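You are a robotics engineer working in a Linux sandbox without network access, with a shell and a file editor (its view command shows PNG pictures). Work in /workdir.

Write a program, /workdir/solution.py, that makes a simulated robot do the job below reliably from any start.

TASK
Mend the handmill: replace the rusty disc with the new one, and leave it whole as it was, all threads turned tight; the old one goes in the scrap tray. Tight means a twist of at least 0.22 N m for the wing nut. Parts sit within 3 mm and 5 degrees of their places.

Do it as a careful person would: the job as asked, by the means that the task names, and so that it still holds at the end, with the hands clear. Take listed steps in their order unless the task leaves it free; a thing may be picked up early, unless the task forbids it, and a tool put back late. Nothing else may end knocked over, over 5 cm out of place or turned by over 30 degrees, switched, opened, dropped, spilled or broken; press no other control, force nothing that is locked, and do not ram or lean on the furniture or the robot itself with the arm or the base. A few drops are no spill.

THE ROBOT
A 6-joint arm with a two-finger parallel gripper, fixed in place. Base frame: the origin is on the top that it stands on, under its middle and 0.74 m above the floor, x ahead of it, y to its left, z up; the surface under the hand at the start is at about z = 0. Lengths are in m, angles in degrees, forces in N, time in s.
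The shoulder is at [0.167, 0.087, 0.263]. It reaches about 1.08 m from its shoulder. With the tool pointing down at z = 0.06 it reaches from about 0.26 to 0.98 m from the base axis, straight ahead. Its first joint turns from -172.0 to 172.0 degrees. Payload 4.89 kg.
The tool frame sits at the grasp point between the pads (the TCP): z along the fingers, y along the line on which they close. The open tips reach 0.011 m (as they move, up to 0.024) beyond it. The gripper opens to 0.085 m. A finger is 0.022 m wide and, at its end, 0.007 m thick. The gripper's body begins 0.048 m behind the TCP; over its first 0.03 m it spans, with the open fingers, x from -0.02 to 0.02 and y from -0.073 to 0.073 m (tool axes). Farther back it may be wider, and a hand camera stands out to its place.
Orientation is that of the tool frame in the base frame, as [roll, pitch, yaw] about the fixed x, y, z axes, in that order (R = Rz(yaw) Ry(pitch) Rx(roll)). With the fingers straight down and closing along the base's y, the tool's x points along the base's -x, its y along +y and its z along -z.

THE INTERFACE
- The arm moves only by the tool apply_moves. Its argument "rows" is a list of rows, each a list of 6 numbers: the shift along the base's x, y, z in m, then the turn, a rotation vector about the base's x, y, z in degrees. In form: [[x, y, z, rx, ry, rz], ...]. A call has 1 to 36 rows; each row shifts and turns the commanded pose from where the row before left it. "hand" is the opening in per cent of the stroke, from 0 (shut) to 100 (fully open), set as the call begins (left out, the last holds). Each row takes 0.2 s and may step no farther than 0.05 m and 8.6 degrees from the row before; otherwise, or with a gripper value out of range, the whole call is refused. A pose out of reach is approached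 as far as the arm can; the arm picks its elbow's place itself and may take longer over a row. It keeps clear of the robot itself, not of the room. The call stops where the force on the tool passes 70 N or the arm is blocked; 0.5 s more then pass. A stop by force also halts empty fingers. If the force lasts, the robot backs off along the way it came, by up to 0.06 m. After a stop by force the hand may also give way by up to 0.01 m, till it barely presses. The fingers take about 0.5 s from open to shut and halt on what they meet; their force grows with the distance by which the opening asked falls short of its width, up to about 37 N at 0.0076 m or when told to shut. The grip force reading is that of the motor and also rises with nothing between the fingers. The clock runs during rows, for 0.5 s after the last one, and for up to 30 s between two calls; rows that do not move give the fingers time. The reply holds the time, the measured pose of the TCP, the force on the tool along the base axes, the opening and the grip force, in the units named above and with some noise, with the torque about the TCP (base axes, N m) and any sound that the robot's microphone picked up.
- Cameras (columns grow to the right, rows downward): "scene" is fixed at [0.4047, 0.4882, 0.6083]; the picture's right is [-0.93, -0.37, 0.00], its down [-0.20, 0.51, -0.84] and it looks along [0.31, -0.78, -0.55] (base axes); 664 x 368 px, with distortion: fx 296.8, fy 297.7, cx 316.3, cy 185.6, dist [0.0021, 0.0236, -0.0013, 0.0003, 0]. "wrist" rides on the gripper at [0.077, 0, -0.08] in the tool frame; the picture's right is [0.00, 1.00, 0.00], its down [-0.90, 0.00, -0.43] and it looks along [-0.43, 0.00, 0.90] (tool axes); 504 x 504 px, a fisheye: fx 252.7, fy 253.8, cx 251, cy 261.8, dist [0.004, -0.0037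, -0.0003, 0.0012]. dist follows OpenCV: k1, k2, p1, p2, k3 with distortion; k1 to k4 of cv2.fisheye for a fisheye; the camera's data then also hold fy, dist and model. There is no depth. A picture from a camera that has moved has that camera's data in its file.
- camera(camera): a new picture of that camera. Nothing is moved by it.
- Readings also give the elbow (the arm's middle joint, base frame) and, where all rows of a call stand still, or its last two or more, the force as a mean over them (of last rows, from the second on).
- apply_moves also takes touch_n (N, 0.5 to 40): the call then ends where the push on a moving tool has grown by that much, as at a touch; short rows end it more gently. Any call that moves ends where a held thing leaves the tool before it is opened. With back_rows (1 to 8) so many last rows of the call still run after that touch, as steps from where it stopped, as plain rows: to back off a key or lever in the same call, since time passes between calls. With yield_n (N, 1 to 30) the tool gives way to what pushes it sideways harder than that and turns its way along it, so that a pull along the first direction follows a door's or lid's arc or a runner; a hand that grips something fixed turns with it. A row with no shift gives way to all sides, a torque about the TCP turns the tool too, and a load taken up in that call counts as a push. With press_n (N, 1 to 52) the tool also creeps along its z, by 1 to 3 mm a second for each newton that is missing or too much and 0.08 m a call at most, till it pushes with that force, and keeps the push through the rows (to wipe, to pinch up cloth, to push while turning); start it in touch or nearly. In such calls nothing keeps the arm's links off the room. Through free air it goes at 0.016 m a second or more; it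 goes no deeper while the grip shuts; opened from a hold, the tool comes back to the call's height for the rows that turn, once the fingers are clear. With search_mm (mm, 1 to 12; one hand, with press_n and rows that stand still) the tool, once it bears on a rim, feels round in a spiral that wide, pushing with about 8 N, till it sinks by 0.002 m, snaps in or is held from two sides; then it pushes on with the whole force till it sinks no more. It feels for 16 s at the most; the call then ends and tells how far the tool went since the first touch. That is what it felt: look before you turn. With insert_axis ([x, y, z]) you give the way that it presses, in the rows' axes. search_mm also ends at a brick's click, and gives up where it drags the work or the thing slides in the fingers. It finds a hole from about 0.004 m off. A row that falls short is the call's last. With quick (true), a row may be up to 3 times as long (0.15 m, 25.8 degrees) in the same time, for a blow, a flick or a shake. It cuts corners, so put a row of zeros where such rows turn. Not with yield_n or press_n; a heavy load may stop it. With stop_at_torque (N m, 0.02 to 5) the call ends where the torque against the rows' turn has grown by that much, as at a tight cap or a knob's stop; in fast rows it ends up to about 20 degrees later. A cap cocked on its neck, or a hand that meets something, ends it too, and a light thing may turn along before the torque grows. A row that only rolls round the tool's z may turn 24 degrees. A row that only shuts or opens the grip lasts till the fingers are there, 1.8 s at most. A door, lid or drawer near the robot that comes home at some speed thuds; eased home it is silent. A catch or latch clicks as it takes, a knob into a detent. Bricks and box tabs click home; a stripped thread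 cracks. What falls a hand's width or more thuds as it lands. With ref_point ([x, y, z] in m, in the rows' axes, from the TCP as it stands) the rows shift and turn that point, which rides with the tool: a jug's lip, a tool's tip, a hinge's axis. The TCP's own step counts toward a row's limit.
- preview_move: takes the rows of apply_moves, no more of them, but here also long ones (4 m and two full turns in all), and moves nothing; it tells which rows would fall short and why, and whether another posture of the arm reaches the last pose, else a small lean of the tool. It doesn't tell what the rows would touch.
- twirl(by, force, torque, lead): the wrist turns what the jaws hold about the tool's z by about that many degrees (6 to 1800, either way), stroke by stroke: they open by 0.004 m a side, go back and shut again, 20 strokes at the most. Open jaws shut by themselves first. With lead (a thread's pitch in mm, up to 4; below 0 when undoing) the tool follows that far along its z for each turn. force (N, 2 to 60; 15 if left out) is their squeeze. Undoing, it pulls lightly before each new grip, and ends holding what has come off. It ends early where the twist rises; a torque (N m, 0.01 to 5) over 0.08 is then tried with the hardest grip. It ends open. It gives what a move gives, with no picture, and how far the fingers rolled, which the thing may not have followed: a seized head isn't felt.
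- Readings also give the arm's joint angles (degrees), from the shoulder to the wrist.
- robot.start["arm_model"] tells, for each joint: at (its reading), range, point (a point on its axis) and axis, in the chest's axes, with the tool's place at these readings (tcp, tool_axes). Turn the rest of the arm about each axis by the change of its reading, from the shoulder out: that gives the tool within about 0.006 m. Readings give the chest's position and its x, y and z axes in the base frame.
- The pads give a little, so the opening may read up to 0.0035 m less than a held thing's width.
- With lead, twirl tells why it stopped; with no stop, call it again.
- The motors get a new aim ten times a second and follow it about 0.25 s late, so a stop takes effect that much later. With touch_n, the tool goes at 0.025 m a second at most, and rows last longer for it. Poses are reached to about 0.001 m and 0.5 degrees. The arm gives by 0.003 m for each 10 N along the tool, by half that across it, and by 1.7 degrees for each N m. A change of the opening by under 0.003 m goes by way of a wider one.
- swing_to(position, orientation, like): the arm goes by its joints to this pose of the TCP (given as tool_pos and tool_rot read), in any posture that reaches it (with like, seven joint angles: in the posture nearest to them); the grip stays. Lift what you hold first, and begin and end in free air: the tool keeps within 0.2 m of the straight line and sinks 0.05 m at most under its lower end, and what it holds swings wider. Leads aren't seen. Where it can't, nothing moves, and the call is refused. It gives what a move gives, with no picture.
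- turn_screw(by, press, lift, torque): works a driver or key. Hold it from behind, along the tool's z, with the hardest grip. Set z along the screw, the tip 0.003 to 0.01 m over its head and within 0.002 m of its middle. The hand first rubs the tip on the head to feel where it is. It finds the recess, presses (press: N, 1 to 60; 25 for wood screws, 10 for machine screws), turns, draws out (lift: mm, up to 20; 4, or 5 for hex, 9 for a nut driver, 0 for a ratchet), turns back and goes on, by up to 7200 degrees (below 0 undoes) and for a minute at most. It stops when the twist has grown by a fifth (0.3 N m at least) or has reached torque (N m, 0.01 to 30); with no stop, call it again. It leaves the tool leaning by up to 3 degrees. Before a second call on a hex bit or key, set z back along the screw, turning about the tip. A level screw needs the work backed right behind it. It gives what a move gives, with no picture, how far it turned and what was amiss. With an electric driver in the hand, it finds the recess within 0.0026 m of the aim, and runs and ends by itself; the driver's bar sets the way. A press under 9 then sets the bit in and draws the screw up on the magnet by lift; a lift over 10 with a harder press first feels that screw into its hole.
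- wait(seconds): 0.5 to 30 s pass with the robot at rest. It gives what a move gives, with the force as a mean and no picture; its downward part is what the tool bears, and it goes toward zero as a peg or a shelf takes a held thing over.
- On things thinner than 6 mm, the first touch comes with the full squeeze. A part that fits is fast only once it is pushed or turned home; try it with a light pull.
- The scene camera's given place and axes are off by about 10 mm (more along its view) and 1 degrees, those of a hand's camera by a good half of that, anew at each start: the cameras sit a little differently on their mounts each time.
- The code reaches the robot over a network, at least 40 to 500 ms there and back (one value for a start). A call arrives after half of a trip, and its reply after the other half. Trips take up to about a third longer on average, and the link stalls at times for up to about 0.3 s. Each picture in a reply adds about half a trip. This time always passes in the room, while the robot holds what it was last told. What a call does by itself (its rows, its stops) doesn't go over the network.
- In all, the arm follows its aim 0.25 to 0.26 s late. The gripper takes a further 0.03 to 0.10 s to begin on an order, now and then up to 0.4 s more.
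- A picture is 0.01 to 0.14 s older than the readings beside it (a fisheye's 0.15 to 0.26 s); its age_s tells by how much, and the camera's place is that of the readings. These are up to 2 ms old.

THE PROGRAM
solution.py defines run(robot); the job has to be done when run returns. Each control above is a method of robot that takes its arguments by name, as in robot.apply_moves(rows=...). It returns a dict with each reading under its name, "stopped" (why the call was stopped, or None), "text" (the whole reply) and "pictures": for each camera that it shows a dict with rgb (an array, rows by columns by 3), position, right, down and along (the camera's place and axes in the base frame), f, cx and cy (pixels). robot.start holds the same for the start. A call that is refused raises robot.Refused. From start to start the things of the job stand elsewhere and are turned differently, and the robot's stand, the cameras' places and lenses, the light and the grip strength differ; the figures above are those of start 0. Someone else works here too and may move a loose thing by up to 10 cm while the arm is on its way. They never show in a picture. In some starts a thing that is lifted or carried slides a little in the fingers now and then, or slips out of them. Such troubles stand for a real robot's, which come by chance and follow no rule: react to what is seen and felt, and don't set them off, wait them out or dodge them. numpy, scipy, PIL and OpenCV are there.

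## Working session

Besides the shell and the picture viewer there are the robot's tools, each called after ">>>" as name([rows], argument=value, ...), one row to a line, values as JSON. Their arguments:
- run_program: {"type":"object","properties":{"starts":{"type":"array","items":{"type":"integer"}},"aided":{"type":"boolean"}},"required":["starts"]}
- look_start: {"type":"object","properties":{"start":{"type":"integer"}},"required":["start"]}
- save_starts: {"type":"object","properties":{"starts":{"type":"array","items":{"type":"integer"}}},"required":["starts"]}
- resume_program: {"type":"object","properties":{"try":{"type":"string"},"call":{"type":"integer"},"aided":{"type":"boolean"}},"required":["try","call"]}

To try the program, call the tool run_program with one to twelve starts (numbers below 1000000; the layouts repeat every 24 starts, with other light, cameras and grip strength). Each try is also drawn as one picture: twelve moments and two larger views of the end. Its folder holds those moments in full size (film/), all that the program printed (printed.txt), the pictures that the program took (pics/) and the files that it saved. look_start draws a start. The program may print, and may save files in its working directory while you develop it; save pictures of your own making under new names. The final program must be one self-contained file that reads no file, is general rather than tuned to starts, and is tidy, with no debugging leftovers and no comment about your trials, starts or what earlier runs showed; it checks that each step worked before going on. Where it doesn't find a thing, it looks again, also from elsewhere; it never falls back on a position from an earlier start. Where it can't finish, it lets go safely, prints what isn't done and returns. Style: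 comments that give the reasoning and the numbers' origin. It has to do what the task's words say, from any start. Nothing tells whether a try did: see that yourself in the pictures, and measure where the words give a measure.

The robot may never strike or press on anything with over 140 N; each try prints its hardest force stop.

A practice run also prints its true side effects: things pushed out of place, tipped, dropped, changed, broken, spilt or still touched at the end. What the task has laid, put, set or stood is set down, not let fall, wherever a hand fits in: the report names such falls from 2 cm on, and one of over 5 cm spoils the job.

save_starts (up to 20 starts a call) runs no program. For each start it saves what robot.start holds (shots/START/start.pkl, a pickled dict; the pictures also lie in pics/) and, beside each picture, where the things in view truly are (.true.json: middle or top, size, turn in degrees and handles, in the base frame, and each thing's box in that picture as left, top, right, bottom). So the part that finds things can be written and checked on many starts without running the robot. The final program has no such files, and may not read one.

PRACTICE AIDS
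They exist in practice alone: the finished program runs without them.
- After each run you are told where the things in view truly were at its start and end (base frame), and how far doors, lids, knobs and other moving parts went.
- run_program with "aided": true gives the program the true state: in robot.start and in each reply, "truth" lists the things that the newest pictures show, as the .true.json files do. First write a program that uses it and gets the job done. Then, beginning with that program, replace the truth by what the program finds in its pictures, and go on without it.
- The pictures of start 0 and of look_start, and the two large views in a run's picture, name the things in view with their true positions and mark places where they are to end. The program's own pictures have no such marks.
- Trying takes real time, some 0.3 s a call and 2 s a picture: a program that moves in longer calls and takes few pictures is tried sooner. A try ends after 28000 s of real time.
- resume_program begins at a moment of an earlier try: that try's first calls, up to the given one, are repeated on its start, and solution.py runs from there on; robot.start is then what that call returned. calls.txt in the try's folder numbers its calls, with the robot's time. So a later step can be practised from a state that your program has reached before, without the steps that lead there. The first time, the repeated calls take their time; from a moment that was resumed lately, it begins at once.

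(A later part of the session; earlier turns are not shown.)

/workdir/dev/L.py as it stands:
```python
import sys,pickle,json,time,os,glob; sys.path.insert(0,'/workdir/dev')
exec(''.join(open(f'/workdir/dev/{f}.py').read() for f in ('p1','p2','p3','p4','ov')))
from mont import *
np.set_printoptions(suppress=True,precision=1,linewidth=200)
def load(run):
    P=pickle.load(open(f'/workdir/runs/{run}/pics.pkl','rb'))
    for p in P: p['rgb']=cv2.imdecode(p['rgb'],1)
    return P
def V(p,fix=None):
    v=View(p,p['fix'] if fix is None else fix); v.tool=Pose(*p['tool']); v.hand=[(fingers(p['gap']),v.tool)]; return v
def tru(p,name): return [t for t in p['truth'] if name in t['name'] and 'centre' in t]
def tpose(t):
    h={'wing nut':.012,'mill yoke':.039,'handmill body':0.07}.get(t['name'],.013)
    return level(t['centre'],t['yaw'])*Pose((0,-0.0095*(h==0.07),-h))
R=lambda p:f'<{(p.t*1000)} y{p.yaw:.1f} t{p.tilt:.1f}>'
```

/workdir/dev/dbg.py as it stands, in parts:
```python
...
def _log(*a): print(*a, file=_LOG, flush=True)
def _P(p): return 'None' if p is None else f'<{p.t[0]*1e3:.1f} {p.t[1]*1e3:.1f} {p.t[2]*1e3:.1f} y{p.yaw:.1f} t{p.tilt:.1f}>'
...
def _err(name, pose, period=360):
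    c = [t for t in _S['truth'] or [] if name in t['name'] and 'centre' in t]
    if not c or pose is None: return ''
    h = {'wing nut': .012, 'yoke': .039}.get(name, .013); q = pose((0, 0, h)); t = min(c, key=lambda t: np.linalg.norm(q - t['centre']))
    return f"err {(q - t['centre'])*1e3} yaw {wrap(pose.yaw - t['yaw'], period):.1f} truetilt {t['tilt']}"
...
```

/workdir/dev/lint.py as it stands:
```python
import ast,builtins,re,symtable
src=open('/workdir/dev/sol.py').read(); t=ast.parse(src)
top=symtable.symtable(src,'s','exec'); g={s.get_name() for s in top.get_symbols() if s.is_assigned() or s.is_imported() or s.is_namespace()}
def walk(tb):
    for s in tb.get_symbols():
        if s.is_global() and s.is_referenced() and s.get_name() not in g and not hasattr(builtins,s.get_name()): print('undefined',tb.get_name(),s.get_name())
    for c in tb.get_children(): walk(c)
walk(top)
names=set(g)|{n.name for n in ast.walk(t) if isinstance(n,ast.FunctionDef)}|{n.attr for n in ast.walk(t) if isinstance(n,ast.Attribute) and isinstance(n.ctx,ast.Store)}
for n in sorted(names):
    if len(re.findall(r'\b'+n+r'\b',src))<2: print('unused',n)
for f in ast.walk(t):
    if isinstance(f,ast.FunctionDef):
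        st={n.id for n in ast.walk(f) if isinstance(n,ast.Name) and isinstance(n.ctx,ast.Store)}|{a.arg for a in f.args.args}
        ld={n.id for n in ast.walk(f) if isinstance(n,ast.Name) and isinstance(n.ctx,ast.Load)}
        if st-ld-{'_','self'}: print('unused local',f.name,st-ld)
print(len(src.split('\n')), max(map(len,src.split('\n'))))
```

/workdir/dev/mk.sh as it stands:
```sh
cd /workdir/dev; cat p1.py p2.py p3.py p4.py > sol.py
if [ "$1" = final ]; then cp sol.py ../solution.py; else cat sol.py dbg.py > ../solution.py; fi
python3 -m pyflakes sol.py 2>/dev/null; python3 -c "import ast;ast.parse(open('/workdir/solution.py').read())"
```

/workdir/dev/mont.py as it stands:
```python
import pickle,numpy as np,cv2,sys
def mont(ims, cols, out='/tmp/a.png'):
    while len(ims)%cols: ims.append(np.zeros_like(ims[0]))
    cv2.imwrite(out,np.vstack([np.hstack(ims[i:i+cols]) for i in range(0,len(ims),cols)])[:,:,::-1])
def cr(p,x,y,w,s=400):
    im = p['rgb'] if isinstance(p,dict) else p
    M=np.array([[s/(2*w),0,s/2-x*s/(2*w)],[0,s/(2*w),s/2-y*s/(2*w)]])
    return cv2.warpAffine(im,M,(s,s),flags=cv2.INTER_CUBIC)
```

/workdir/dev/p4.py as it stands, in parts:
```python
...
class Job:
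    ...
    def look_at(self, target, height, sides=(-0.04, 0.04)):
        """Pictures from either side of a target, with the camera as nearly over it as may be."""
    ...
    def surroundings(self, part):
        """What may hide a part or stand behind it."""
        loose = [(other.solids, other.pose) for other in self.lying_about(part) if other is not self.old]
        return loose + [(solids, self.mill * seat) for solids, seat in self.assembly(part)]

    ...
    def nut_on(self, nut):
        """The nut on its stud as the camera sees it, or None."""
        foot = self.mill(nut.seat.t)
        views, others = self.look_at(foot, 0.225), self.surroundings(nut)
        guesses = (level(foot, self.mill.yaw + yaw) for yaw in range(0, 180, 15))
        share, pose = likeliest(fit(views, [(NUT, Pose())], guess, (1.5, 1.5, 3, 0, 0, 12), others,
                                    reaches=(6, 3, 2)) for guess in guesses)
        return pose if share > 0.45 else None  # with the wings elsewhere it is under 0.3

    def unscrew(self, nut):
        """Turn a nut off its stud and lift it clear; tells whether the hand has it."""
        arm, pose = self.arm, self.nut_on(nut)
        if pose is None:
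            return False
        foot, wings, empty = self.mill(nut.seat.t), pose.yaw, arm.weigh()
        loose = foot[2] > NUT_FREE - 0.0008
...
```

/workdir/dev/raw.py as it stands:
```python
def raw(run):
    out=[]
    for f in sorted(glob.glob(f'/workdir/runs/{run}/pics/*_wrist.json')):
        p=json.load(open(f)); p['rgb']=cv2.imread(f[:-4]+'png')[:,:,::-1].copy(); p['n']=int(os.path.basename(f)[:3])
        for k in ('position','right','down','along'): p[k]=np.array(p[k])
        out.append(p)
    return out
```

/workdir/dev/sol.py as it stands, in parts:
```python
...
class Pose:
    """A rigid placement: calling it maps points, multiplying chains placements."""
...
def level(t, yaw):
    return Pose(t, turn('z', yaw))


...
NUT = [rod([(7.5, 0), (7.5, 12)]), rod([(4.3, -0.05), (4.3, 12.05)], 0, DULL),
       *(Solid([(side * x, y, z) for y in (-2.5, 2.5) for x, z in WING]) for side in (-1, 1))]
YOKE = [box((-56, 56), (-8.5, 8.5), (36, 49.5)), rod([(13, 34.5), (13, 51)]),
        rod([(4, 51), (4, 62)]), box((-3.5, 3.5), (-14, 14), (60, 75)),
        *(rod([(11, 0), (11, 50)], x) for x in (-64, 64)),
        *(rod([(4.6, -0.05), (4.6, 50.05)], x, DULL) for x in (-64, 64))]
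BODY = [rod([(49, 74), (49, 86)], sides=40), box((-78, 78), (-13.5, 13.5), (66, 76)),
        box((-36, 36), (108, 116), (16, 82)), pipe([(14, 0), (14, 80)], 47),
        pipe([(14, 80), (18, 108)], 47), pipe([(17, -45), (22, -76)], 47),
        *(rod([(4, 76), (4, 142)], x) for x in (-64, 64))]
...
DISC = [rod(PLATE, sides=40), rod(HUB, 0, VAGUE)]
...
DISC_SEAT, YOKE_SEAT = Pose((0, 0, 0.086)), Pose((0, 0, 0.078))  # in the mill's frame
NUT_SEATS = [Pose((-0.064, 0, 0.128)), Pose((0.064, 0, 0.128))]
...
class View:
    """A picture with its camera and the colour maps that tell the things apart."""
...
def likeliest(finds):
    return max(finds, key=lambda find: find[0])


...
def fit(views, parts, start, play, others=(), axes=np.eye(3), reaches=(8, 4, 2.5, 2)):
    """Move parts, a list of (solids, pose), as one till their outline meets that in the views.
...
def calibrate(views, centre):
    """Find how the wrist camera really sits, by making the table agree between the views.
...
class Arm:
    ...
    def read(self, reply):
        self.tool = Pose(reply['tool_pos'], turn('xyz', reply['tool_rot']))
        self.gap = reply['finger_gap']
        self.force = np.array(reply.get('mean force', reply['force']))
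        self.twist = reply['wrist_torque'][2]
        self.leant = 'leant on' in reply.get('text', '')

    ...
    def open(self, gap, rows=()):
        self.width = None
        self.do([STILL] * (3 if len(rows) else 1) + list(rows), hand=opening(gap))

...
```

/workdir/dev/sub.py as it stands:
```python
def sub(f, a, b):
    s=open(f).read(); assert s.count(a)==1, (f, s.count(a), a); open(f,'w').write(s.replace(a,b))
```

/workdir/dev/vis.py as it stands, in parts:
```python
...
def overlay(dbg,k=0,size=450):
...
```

View /workdir/dev/o.png

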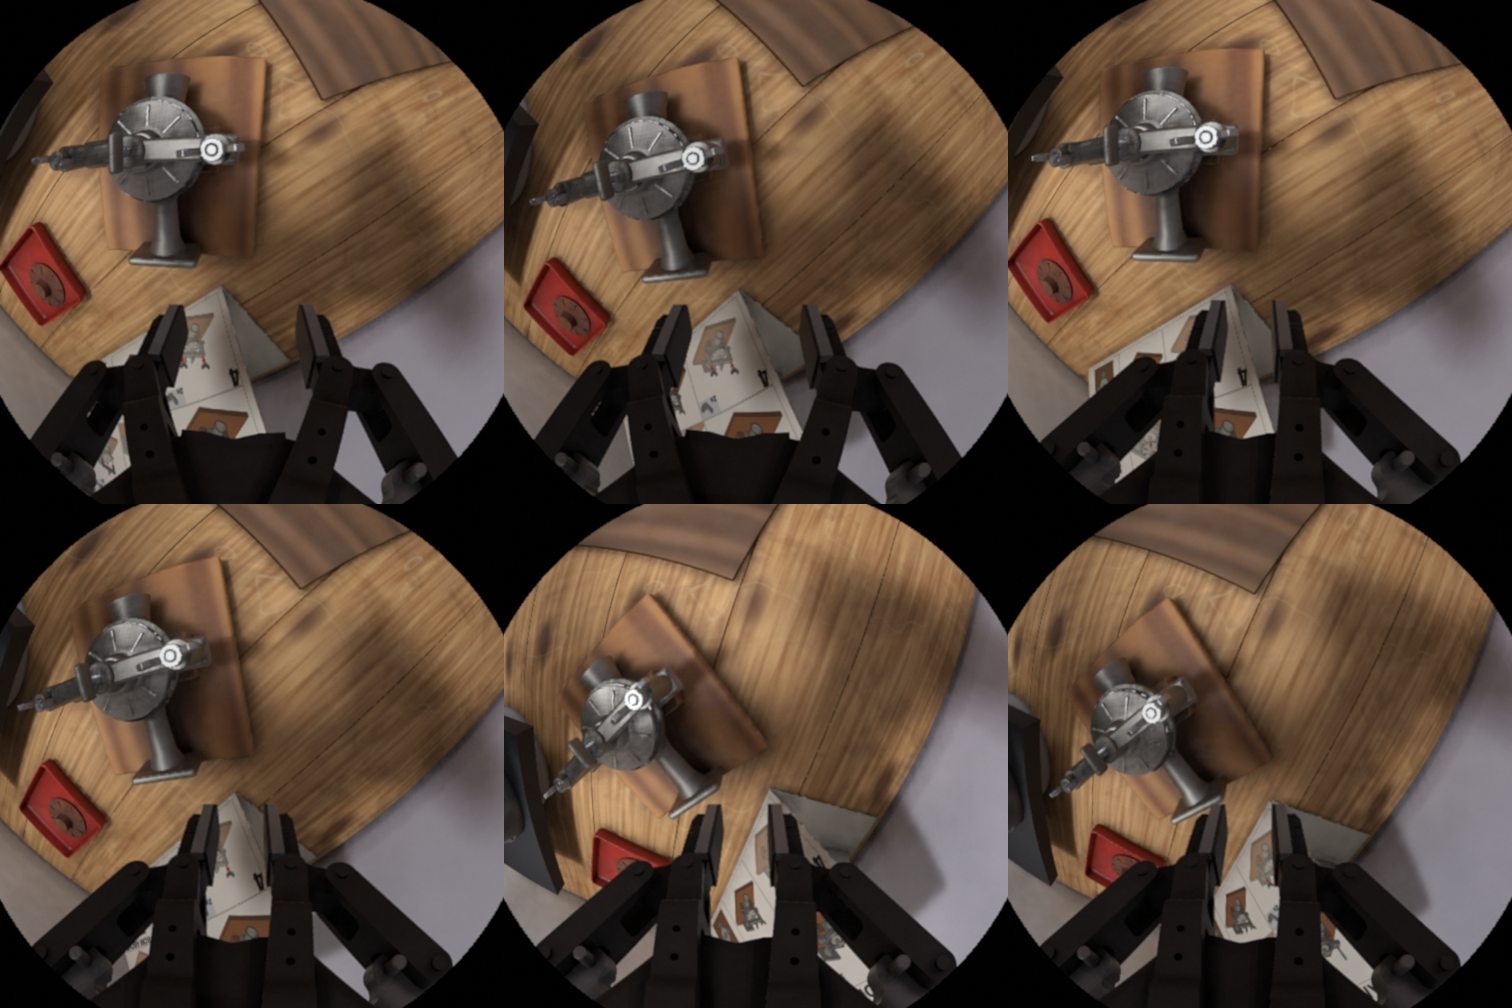

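```bash
cd /workdir/dev; cat > t9.py <<'E'
exec(open('L.py').read()); exec(open('raw.py').read())
P=raw('048_start6006'); D={p['n']:p for p in P}
vs=[View(p) for p in P[1:10]]
fix,n=calibrate(vs,np.array([.299,.168,0])); print(fix*1000,n)
parts=[(BODY,Pose()),(DISC,DISC_SEAT),(YOKE,YOKE_SEAT)]
m0=level((0.298,0.1685,0),-127)
nuts=[level(NUT_SEATS[0].t,-120+127),level(NUT_SEATS[1].t,39+127)]
allp=parts+[(NUT,n) for n in nuts]
v=[View(D[k],fix) for k in (515,518)]
s,mill=fit(v,allp,m0,(5,5,0,0,0,3)); print(s,R(mill))
ims=[]
for ks in ((521,524),(515,518),(497,500)):
  for i in (0,1):
    views=[View(D[k],fix) for k in ks]
    foot=mill(NUT_SEATS[i].t); others=[(s,mill*p) for s,p in parts+[(NUT,nuts[1-i])]]
    res=[fit(views,[(NUT,Pose())],level(foot,mill.yaw+y),(1.5,1.5,3,0,0,12),others,reaches=(6,3,2)) for y in range(0,180,15)]
    s,p=likeliest(res); print(ks,i,round(s,2),R(p),np.round([r[0] for r in res],2)*100)
    if ks!=(497,500): ims+=[overlay(w,[(NUT,Pose())],p,others,380) for w in views]
mont(ims,4,'o.png')
E
python3 t9.py
```

```text
[ 6.6 -2.9 -6.6 -8.6 -3.6  6.8] 1168
0.5666185666185666 <[298.5 168.3   0. ] y-126.6 t0.0>
(521, 524) 0 0.37 <[336.9 218.9 128.2] y-117.2 t0.0> [25. 37. 15. 10. 13. 13. 12. 13. 12. 17.  4.  4.]
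(521, 524) 1 0.81 <[260.7 116.6 128.3] y38.1 t0.0> [76. 74. 11. 25. 28. 27. 26. 25. 27. 81. 81. 79.]
(515, 518) 0 0.59 <[336.8 218.8 127.8] y-119.8 t0.0> [56. 59. 42. 10. 16. 16. 32. 16. 26. 26. 40. 30.]
(515, 518) 1 0.79 <[260.1 117.2 128.1] y-138.9 t0.0> [79. 15. 20. 23. 27. 27. 17. 23. 22. 73. 79. 79.]
(497, 500) 0 0.18 <[336.8 219.8 127.8] y10.2 t0.0> [ 6.  9.  3.  2.  4.  8.  6.  4.  5. 18. 17.  7.]
(497, 500) 1 0.33 <[258.2 119.2 126.7] y-127.3 t0.0> [33. 10. 11. 13.  6.  8. 11.  8. 16. 24. 26. 31.]
```

View /workdir/dev/o.png

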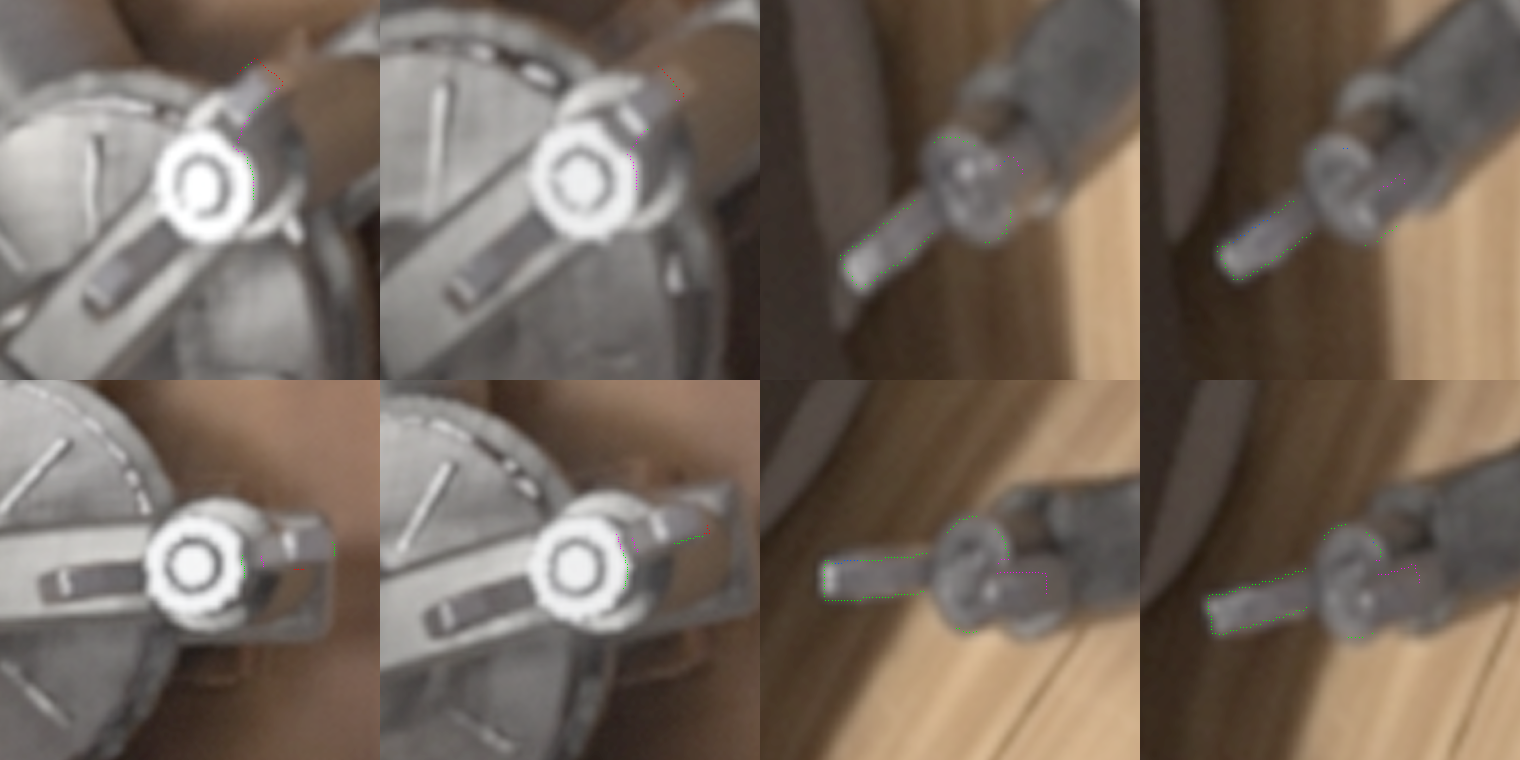

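```bash
cd /workdir/dev; python3 - <<'E'
from sub import sub
sub('p4.py','''        """The nut on its stud as the camera sees it, or None."""
        foot = self.mill(nut.seat.t)
        views, others = self.look_at(foot, 0.225), self.surroundings(nut)
        guesses = (level(foot, self.mill.yaw + yaw) for yaw in range(0, 180, 15))
        share, pose = likeliest(fit(views, [(NUT, Pose())], guess, (1.5, 1.5, 3, 0, 0, 12), others,
                                    reaches=(6, 3, 2)) for guess in guesses)
        return pose if share > 0.45 else None  # with the wings elsewhere it is under 0.3
''','''        """The nut on its stud as the camera sees it, or None.

        Steel behind it hides its outline, so further looks are from over the mill's middle and ends.
        """
        foot, others = self.mill(nut.seat.t), self.surroundings(nut)
        guesses = [level(foot, self.mill.yaw + yaw) for yaw in range(0, 180, 15)]
        for target in (foot, *(self.mill((0, y, 0.1)) for y in (0, -0.08, 0.08))):
            views = self.look_at(target, 0.225)
            share, pose = likeliest(fit(views, [(NUT, Pose())], guess, (1.5, 1.5, 3, 0, 0, 12), others,
                                        reaches=(6, 3, 2)) for guess in guesses)
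            if share > 0.45:  # with the wings elsewhere it is under 0.3
                return pose
        return None
''')
E
cat dbg_plain.py; cp dbg_plain.py dbg.py; sh mk.sh final; python3 lint.py
```

```text
# ================= development harness =================
import pickle as _pk, sys as _sys, traceback as _tb, time as _time
np.set_printoptions(suppress=True, precision=1, linewidth=200)
_LOG = open('log.txt', 'w'); _PICS = []; _S = {'truth': None, 't': 0, 'n': 0, 'job': None}
_DROP = {}; _SEED = 0; _MAXDROP = 4; _TILT = 0
def _log(*a): print(*a, file=_LOG, flush=True)
def _P(p): return 'None' if p is None else f'<{p.t[0]*1e3:.1f} {p.t[1]*1e3:.1f} {p.t[2]*1e3:.1f} y{p.yaw:.1f} t{p.tilt:.1f}>'
def _stack():
    return '.'.join(f.name for f in _tb.extract_stack()[:-2] if f.name in _NAMES and f.name not in ('mend', 'do', 'look_from', 'go', 'move', 'fetch', 'shift'))[-48:]
class _Proxy:
    def __init__(s, r): s.r = r; s.start = r.start; s.Refused = r.Refused
    def preview_move(s, **k):
        _S['n'] += 1; o = s.r.preview_move(**k)
        if 'would fall short' in o: _log(f"  #{_S['n']} preview {_stack()} n{len(k['rows'])} {o['text'][:110]}")
        return o
    def camera(s, **k):
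        _S['n'] += 1; o = s.r.camera(**k); p = dict(o['pictures'][k['camera']]); j = _S['job']
        T = o.get('truth'); _S['truth'] = T['things'] if isinstance(T, dict) else T
        p.update(tool=(j.arm.tool.t, j.arm.tool.R), gap=j.arm.gap, truth=_S['truth'], tag=_stack(), fix=j.fix, time=_S['t'])
        p['rgb'] = cv2.imencode('.png', p['rgb'])[1]; _PICS.append(p); return o
    def apply_moves(s, **k):
        j = _S['job']; st = _stack()
        if _DROP and j and j.arm.width and 'hand' not in k and (st.endswith(('travel', 'take')) or st.endswith('unscrew') and j.in_work.seat is None) \
                and _S.setdefault('rng', np.random.default_rng(int(abs(s.start['tool_pos'][0]) * 1e4) + _SEED)).random() < _DROP.get(j.in_work.name, 0) and _S.get('drops', 0) < _MAXDROP:
            _S['drops'] = _S.get('drops', 0) + 1
            n = int(_S['rng'].integers(1, len(k['rows']) + 1)); w = j.arm.width
            s.moves(**{**k, 'rows': k['rows'][:n]})
            if _TILT:
                a = _S['rng'].normal(size=2); a *= _S['rng'].uniform(0, _TILT) / np.linalg.norm(a) / 4
                s.moves(rows=[[0, 0, 0, *a, 0]] * 4)
            s.moves(rows=[STILL] * 2, hand=opening(w + 0.012))
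            o = s.moves(rows=[STILL] * 4, hand=opening(w - 0.012))
            if _TILT: o = s.moves(rows=[[0, 0, 0, *-a, 0]] * 4)
            _log(f"DROPPED {j.in_work.name} in {st} row {n}/{len(k['rows'])} at {np.array(o['tool_pos']) * 1e3}")
            o = dict(o); o['stopped'] = 'the held thing left the tool'; return o
        return s.moves(**k)
    def moves(s, **k):
        _S['n'] += 1; o = s.r.apply_moves(**k); _S['t'] = o['time']; rows = np.array(k['rows'])
        extra = [l for l in o['text'].split('\n') if not l.startswith(('time', 'tool_', 'force', 'mean force', 'wrist_', 'finger_', 'gripper_', 'joint', 'elbow', 'chest'))]
        extra = ' '.join(extra).replace("the force on the tool changed by as much as was asked; the commanded pose now lies on the row's line, as far along as the tool got", 'TOUCH')
        opt = ' '.join(f'{a[:5]}={v:.3g}' for a, v in k.items() if a != 'rows' and np.isscalar(v))
        f = o.get('mean force', o['force'])
        _log(f"  #{_S['n']} {o['time']:.0f}s {_stack()} n{len(rows)} dz{rows[:,2].sum()*1e3:.1f} rz{rows[:,5].sum():.0f} {opt} -> {np.array(o['tool_pos'])*1e3} j{o['joint angles'][-1]:.1f} F{np.array(f)} T{o['wrist_torque']} g{o['finger_gap']*1e3:.1f}/{o['gripper_force']:.0f} {extra[:260]}")
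        return o
def _err(name, pose, period=360):
    c = [t for t in _S['truth'] or [] if name in t['name'] and 'centre' in t]
    if not c or pose is None: return ''
    h = {'wing nut': .012, 'yoke': .039}.get(name, .013); q = pose((0, 0, h)); t = min(c, key=lambda t: np.linalg.norm(q - t['centre']))
    return f"err {(q - t['centre'])*1e3} yaw {wrap(pose.yaw - t['yaw'], period):.1f} truetilt {t['tilt']}"
def _after(name, job, a, r):
    if name == 'lose':
        o = job.robot.r.camera(camera='scene'); _S['n'] += 1; T = o.get('truth') or []
        return a[0].name + ' ' + str([(t['centre'], t['yaw'], t['tilt']) for t in (T['things'] if isinstance(T, dict) else T) if a[0].name in t['name'] and 'centre' in t])
    if name == 'locate_mill':
        c = [t for t in _S['truth'] or [] if 'body' in t['name']]
        return _P(job.mill) + (f" err {(job.mill((0,.0095,.07)) - c[0]['centre'])*1e3} {wrap(job.mill.yaw - c[0]['yaw']):.1f}" if c else '')
    if name == 'locate': return f'{a[0].name} {_P(a[0].pose)} {_err(a[0].name, a[0].pose, a[0].period)}'
    if name == 'nut_on': return f'{_P(r)} {_err("wing nut", r, 180)}'
    if name == 'sits_well': return f'{a[0].name} {r} ' + f"held {_P(job.held)} share {_S.get('share', 0):.2f} "  + 'held:' + _err(a[0].name, job.arm.tool * job.held, a[0].period)
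    if name == 'survey': return f'fix {job.fix*1e3} tray {_P(job.tray)} new {_P(job.new.pose)}'
    if name == 'free_place': return f'{r*1e3}'
    if name == 'make_out': return f'{_P(r[1])} {r[0]:.2f}'
    return f'{getattr(a[0], "name", a[0] if np.isscalar(a[0]) else "") if a else ""} {_P(r) if isinstance(r, Pose) else r if np.isscalar(r) or isinstance(r, tuple) else ""}'
_NAMES = {n for c in (Job, Arm) for n in vars(c) if not n.startswith('_')}
def _wrap(name):
    f = getattr(Job, name)
    def g(job, *a, **k):
        try: r = f(job, *a, **k)
        except (Slipped, Stuck) as e: _log(f"{_S['t']:.0f}s {name} RAISED {type(e).__name__} {e}"); raise
        _log(f"{_S['t']:.0f}s {name}: {_after(name, job, a, r)}"); return r
    setattr(Job, name, g)
for _n in [n for n in vars(Job) if n in _NAMES and n not in ('picture', 'lookout', 'look_from', 'look_round', 'look_at', 'awkward', 'crowding', 'identify', 'room_at', 'assembly', 'surroundings', 'plausible', 'best', 'clear', 'go', 'lying_about', 'fetch', 'straddle', 'fork', 'mend', 'let_go')]: _wrap(_n)
_init = Job.__init__
def _init2(job, robot): _init(job, robot); _S['job'] = job
Job.__init__ = _init2
_fit = fit
def fit(views, parts, *a, **k):
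    r = _fit(views, parts, *a, **k)
    _S['shares'] = (_S.get('shares', []) + [r[0]])[-3:]; _S['share'] = max(_S['shares'])
    if len(parts) > 1 or parts[0][0] is BODY: _log(f'    fit {_P(r[1])} {r[0]:.2f}')
    return r
_run = run
def run(robot):
    try: _run(_Proxy(robot))
    except Exception: print(_tb.format_exc()[-400:])
    finally:
        j = _S['job']; print('t', _S['t'], 'calls', _S['n'])
        _pk.dump(_PICS, open('pics.pkl', 'wb')); _pk.dump({k: v for k, v in vars(j).items() if isinstance(v, np.ndarray)}, open('maps.pkl', 'wb'))
unused __call__
unused __mul__
unused run
1448 109
```

```bash
cd /workdir/dev; sh mk.sh; python3 - <<'E'
p='/workdir/solution.py'; s=open(p).read()
old='''            if share > 0.45:  # with the wings elsewhere it is under 0.3
                return pose
        return None
'''
new='''            _log(f'LOOK {share:.2f} {_P(pose)} {_err("wing nut", pose, 180)}')
            if share > 0.45: got = pose
        return got
'''
assert s.count(old)==1
s=s.replace(old,new).replace("        for target in (foot, *(self.mill((0, y","        got = None\n        for target in (foot, *(self.mill((0, y")
open(p,'w').write(s)
E
python3 -c "import ast;ast.parse(open('/workdir/solution.py').read())"
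```

```text
(no output)
```

>>> run_program(starts=[6006,6002,6003,4023,4021,4028], aided=true)

```text
start 6006: the program ran to its end; ended at 981 s after 555 calls; force stops 0; side effects: none; picture: runs/049_start6006/film.png
truly, at the start (base frame, m): handmill body middle [0.307, 0.162, 0.07], turned -127.0 degrees; new disc middle [0.37, 0.434, 0.023], turned 79.0 degrees; mill yoke middle [0.299, 0.168, 0.117], turned -127.0 degrees; wing nut middle [0.337, 0.219, 0.14], turned -127.0 degrees; wing nut middle [0.261, 0.117, 0.14], turned -127.0 degrees; rusty disc middle [0.299, 0.168, 0.099], turned -127.0 degrees; scrap tray top [0.283, -0.161, 0.004], turned -99.0 degrees; mill leaflet middle [0.578, -0.105, 0.133], turned -91.0 degrees
truly, at the end (base frame, m): handmill body middle [0.307, 0.163, 0.07], turned -126.0 degrees; new disc middle [0.299, 0.169, 0.099], turned 54.0 degrees; mill yoke middle [0.298, 0.169, 0.117], turned -126.0 degrees; wing nut middle [0.337, 0.221, 0.14], turned -121.0 degrees; wing nut middle [0.261, 0.118, 0.14], turned 37.0 degrees; rusty disc middle [0.299, -0.166, 0.017], turned 90.0 degrees; scrap tray top [0.283, -0.161, 0.004], turned -99.0 degrees; mill leaflet middle [0.578, -0.105, 0.133], turned -91.0 degrees
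A wing nut is turned tight with 0.58 N m.
A wing nut is turned tight with 0.74 N m.
The mill is mended.
t 980.4 calls 555

start 6002: the program ran to its end; ended at 983 s after 507 calls; force stops 0; side effects: none; picture: runs/049_start6002/film.png
truly, at the start (base frame, m): handmill body middle [0.164, 0.495, 0.07], turned 45.0 degrees; new disc middle [0.041, 0.358, 0.013], turned 9.0 degrees; mill yoke middle [0.171, 0.488, 0.117], turned 45.0 degrees; wing nut middle [0.126, 0.443, 0.14], turned 45.0 degrees; wing nut middle [0.217, 0.533, 0.14], turned 45.0 degrees; rusty disc middle [0.171, 0.488, 0.099], turned 45.0 degrees; scrap tray top [0.333, 0.689, 0.004], turned 18.0 degrees
truly, at the end (base frame, m): handmill body middle [0.164, 0.494, 0.07], turned 45.0 degrees; new disc middle [0.172, 0.488, 0.099], turned 44.0 degrees; mill yoke middle [0.172, 0.488, 0.117], turned 45.0 degrees; wing nut middle [0.126, 0.442, 0.14], turned 104.0 degrees; wing nut middle [0.217, 0.532, 0.14], turned -82.0 degrees; rusty disc middle [0.333, 0.689, 0.017], turned 60.0 degrees; scrap tray top [0.333, 0.689, 0.004], turned 18.0 degrees; mill leaflet middle [0.12, 0.926, 0.133], turned 38.0 degrees; scrap tray middle [0.333, 0.689, 0.014], turned 18.0 degrees
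A wing nut is turned tight with 0.66 N m.
A wing nut is turned tight with 0.56 N m.
The mill is mended.
t 983.2 calls 507

start 6003: the program ran to its end; ended at 797 s after 512 calls; force stops 0; side effects: none; picture: runs/049_start6003/film.png
truly, at the start (base frame, m): handmill body middle [0.275, -0.312, 0.07], turned -92.0 degrees; new disc middle [0.403, -0.05, 0.023], turned -170.0 degrees; mill yoke middle [0.265, -0.312, 0.117], turned -92.0 degrees; wing nut middle [0.268, -0.248, 0.14], turned -92.0 degrees; wing nut middle [0.262, -0.376, 0.14], turned -92.0 degrees; rusty disc middle [0.265, -0.312, 0.099], turned -92.0 degrees; scrap tray top [0.219, -0.594, 0.004], turned -61.0 degrees; scrap tray middle [0.219, -0.594, 0.014], turned -61.0 degrees
truly, at the end (base frame, m): handmill body middle [0.275, -0.311, 0.07], turned -92.0 degrees; new disc middle [0.265, -0.31, 0.099], turned 88.0 degrees; mill yoke middle [0.265, -0.31, 0.117], turned -92.0 degrees; wing nut middle [0.267, -0.247, 0.14], turned -34.0 degrees; wing nut middle [0.262, -0.375, 0.14], turned 141.0 degrees; rusty disc middle [0.218, -0.597, 0.017], turned -90.0 degrees; scrap tray top [0.219, -0.594, 0.004], turned -61.0 degrees; mill leaflet middle [0.568, -0.525, 0.133], turned -94.0 degrees; scrap tray middle [0.219, -0.594, 0.014], turned -61.0 degrees
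A wing nut is turned tight with 0.59 N m.
A wing nut is turned tight with 0.70 N m.
The mill is mended.
t 797.0 calls 512

start 4023: the program ran to its end; ended at 917 s after 532 calls; force stops 0; side effects: none; picture: runs/049_start4023/film.png
truly, at the start (base frame, m): handmill body middle [0.349, -0.082, 0.07], turned -135.0 degrees; new disc middle [0.566, -0.002, 0.013], turned 45.0 degrees; mill yoke middle [0.342, -0.075, 0.117], turned -135.0 degrees; wing nut middle [0.387, -0.03, 0.14], turned -135.0 degrees; wing nut middle [0.297, -0.121, 0.14], turned -135.0 degrees; rusty disc middle [0.342, -0.075, 0.099], turned -135.0 degrees; scrap tray top [0.21, -0.269, 0.004], turned -155.0 degrees; mill parts board middle [0.633, 0.273, 0.005], turned -150.0 degrees
truly, at the end (base frame, m): handmill body middle [0.349, -0.082, 0.07], turned -135.0 degrees; new disc middle [0.342, -0.074, 0.099], turned -43.0 degrees; mill yoke middle [0.341, -0.074, 0.117], turned -135.0 degrees; wing nut middle [0.387, -0.029, 0.14], turned 12.0 degrees; wing nut middle [0.296, -0.12, 0.14], turned 163.0 degrees; rusty disc middle [0.211, -0.268, 0.017], turned 180.0 degrees; scrap tray top [0.21, -0.269, 0.004], turned -155.0 degrees; mill leaflet middle [0.442, -0.358, 0.133], turned -132.0 degrees; mill parts board middle [0.633, 0.273, 0.005], turned -150.0 degrees
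A wing nut is turned tight with 0.55 N m.
A wing nut is turned tight with 0.54 N m.
The mill is mended.
t 916.5 calls 532

start 4021: the program ran to its end; ended at 932 s after 536 calls; force stops 0; side effects: none; picture: runs/049_start4021/film.png
truly, at the start (base frame, m): handmill body middle [0.507, -0.167, 0.07], turned -52.0 degrees; new disc middle [0.504, 0.086, 0.013], turned -136.0 degrees; mill yoke middle [0.499, -0.174, 0.117], turned -52.0 degrees; wing nut middle [0.46, -0.123, 0.14], turned -52.0 degrees; wing nut middle [0.539, -0.224, 0.14], turned -52.0 degrees; rusty disc middle [0.499, -0.174, 0.099], turned -52.0 degrees; scrap tray top [0.658, -0.372, 0.004], turned -31.0 degrees
truly, at the end (base frame, m): handmill body middle [0.506, -0.167, 0.07], turned -52.0 degrees; new disc middle [0.498, -0.172, 0.099], turned -142.0 degrees; mill yoke middle [0.498, -0.174, 0.117], turned -52.0 degrees; wing nut middle [0.458, -0.123, 0.14], turned -176.0 degrees; wing nut middle [0.537, -0.223, 0.14], turned -178.0 degrees; rusty disc middle [0.657, -0.373, 0.017], turned -60.0 degrees; scrap tray top [0.658, -0.372, 0.004], turned -31.0 degrees; scrap tray middle [0.658, -0.372, 0.014], turned -31.0 degrees; mill leaflet middle [0.87, -0.113, 0.133], turned -36.0 degrees
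A wing nut is turned tight with 0.67 N m.
A wing nut is turned tight with 0.59 N m.
The mill is mended.
t 932.3 calls 536

start 4028: the program ran to its end; ended at 817 s after 532 calls; force stops 0; side effects: none; picture: runs/049_start4028/film.png
truly, at the start (base frame, m): handmill body middle [0.39, -0.191, 0.07], turned -177.0 degrees; new disc middle [0.611, -0.199, 0.023], turned 10.0 degrees; mill yoke middle [0.389, -0.181, 0.117], turned -177.0 degrees; wing nut middle [0.453, -0.178, 0.14], turned -177.0 degrees; wing nut middle [0.325, -0.184, 0.14], turned -177.0 degrees; rusty disc middle [0.389, -0.181, 0.099], turned -177.0 degrees; scrap tray top [0.159, -0.302, 0.004], turned -162.0 degrees
truly, at the end (base frame, m): handmill body middle [0.389, -0.191, 0.07], turned -177.0 degrees; new disc middle [0.389, -0.181, 0.099], turned 3.0 degrees; mill yoke middle [0.39, -0.181, 0.117], turned -177.0 degrees; wing nut middle [0.453, -0.178, 0.14], turned 178.0 degrees; wing nut middle [0.325, -0.184, 0.14], turned -19.0 degrees; rusty disc middle [0.16, -0.303, 0.017], turned 150.0 degrees; scrap tray top [0.159, -0.302, 0.004], turned -162.0 degrees; scrap tray middle [0.159, -0.302, 0.014], turned -162.0 degrees; mill leaflet middle [0.129, -0.532, 0.133], turned -175.0 degrees; mill parts board middle [0.684, -0.216, 0.005], turned -177.0 degrees
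A wing nut is turned tight with 0.63 N m.
A wing nut is turned tight with 0.72 N m.
The mill is mended.
t 816.7 calls 532
```

```bash
cd /workdir; for d in runs/049_*; do echo $d; grep -h LOOK $d/log.txt | awk '{printf "%s(%s %s %s) ", $2,$(NF-2),"",""} NR%4==0{print ""}' ; done; grep -h LOOK runs/049_start6006/log.txt; grep -l "leant" runs/049_*/log.txt; cd dev; sh mk.sh final; python3 lint.py; grep -n "_log\|truth" ../solution.py
```

```text
runs/049_start4021
0.72(-0.7  ) 0.76(-0.4  ) 0.78(0.5  ) 0.89(0.7  ) 
0.62(0.2  ) 0.68(0.8  ) 0.79(0.7  ) 0.73(1.1  ) 
0.70(-0.7  ) 0.74(-1.0  ) 0.63(-0.1  ) 0.73(-0.7  ) 
0.70(-0.6  ) 0.77(-0.9  ) 0.73(0.1  ) 0.69(-0.8  ) 
runs/049_start4023
0.90(-0.6  ) 0.91(0.5  ) 0.73(-2.5  ) 0.83(-0.1  ) 
0.90(0.1  ) 0.91(-0.1  ) 0.82(5.0  ) 0.76(-0.9  ) 
0.85(0.4  ) 0.80(-0.7  ) 0.86(0.1  ) 0.74(0.3  ) 
0.79(0.4  ) 0.78(0.2  ) 0.82(-0.8  ) 0.86(-0.6  ) 
runs/049_start4028
0.77(-1.3  ) 0.70(-1.6  ) 0.83(-0.1  ) 0.78(0.2  ) 
0.72(0.1  ) 0.81(-0.0  ) 0.71(-1.6  ) 0.81(-0.2  ) 
0.79(1.0  ) 0.86(0.8  ) 0.96(0.2  ) 0.86(0.6  ) 
0.65(0.1  ) 0.71(-0.1  ) 0.66(0.5  ) 0.70(1.4  ) 
runs/049_start6002
0.86(0.6  ) 0.88(-0.2  ) 0.95(-0.8  ) 0.94(-1.4  ) 
0.64(-0.5  ) 0.76(0.3  ) 0.89(-0.1  ) 0.88(0.4  ) 
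0.66(-0.7  ) 0.71(-0.7  ) 0.66(-0.5  ) 0.74(-1.1  ) 
0.64(-0.3  ) 0.78(-0.2  ) 0.75(-0.8  ) 0.72(-0.3  ) 
runs/049_start6003
0.79(-1.6  ) 0.85(-1.5  ) 0.69(0.5  ) 0.85(-0.1  ) 
0.83(-0.9  ) 0.84(2.1  ) 0.83(0.2  ) 0.84(0.5  ) 
0.84(-0.1  ) 0.82(-0.7  ) 0.70(-0.5  ) 0.82(-1.0  ) 
0.81(-0.5  ) 0.79(-0.3  ) 0.69(1.2  ) 0.74(-0.3  ) 
runs/049_start6006
0.82(-0.9  ) 0.69(0.5  ) 0.88(0.1  ) 0.89(0.2  ) 
0.84(0.6  ) 0.86(-0.6  ) 0.00(0.2  ) 0.91(-0.0  ) 
0.46(-1.1  ) 0.70(-1.4  ) 0.54(2.3  ) 0.88(0.5  ) 
0.89(0.6  ) 0.86(1.1  ) 0.00(16.9  ) 0.91(-1.1  ) 
LOOK 0.82 <349.7 226.1 127.9 y-129.9 t0.0> err [ 0.7  0.1 -0.1] yaw -0.9 truetilt 0
LOOK 0.69 <349.6 225.8 128.0 y-128.5 t0.0> err [ 0.6 -0.2 -0. ] yaw 0.5 truetilt 0
LOOK 0.88 <348.6 225.3 127.6 y51.1 t0.0> err [-0.4 -0.7 -0.4] yaw 0.1 truetilt 0
LOOK 0.89 <349.1 225.2 128.1 y51.2 t0.0> err [ 0.1 -0.8  0.1] yaw 0.2 truetilt 0
LOOK 0.84 <267.7 126.1 127.5 y-128.4 t0.0> err [-0.3  0.1 -0.5] yaw 0.6 truetilt 0
LOOK 0.86 <267.9 125.8 127.6 y50.4 t0.0> err [-0.1 -0.2 -0.4] yaw -0.6 truetilt 0
LOOK 0.00 <267.9 125.6 128.0 y-128.8 t0.0> err [-0.1 -0.4  0. ] yaw 0.2 truetilt 0
LOOK 0.91 <267.9 126.0 127.6 y-129.0 t0.0> err [-0.1 -0.  -0.4] yaw -0.0 truetilt 0
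LOOK 0.46 <338.6 221.9 128.7 y-122.1 t0.0> err [1.6 0.9 0.7] yaw -1.1 truetilt 0
LOOK 0.70 <337.5 220.8 129.7 y-122.4 t0.0> err [ 0.5 -0.2  1.7] yaw -1.4 truetilt 0
LOOK 0.54 <337.6 221.6 128.8 y-118.7 t0.0> err [0.6 0.6 0.8] yaw 2.3 truetilt 0
LOOK 0.88 <337.7 220.4 128.6 y-120.5 t0.0> err [ 0.7 -0.6  0.6] yaw 0.5 truetilt 0
LOOK 0.89 <262.9 118.8 129.5 y37.6 t0.0> err [1.9 0.8 1.5] yaw 0.6 truetilt 0
LOOK 0.86 <263.2 118.7 129.1 y38.1 t0.0> err [2.2 0.7 1.1] yaw 1.1 truetilt 0
LOOK 0.00 <263.2 118.9 128.3 y-126.1 t0.0> err [2.2 0.9 0.3] yaw 16.9 truetilt 0
LOOK 0.91 <263.1 117.8 129.1 y35.9 t0.0> err [ 2.1 -0.2  1.1] yaw -1.1 truetilt 0
unused __call__
unused __mul__
unused run
1448 109
```

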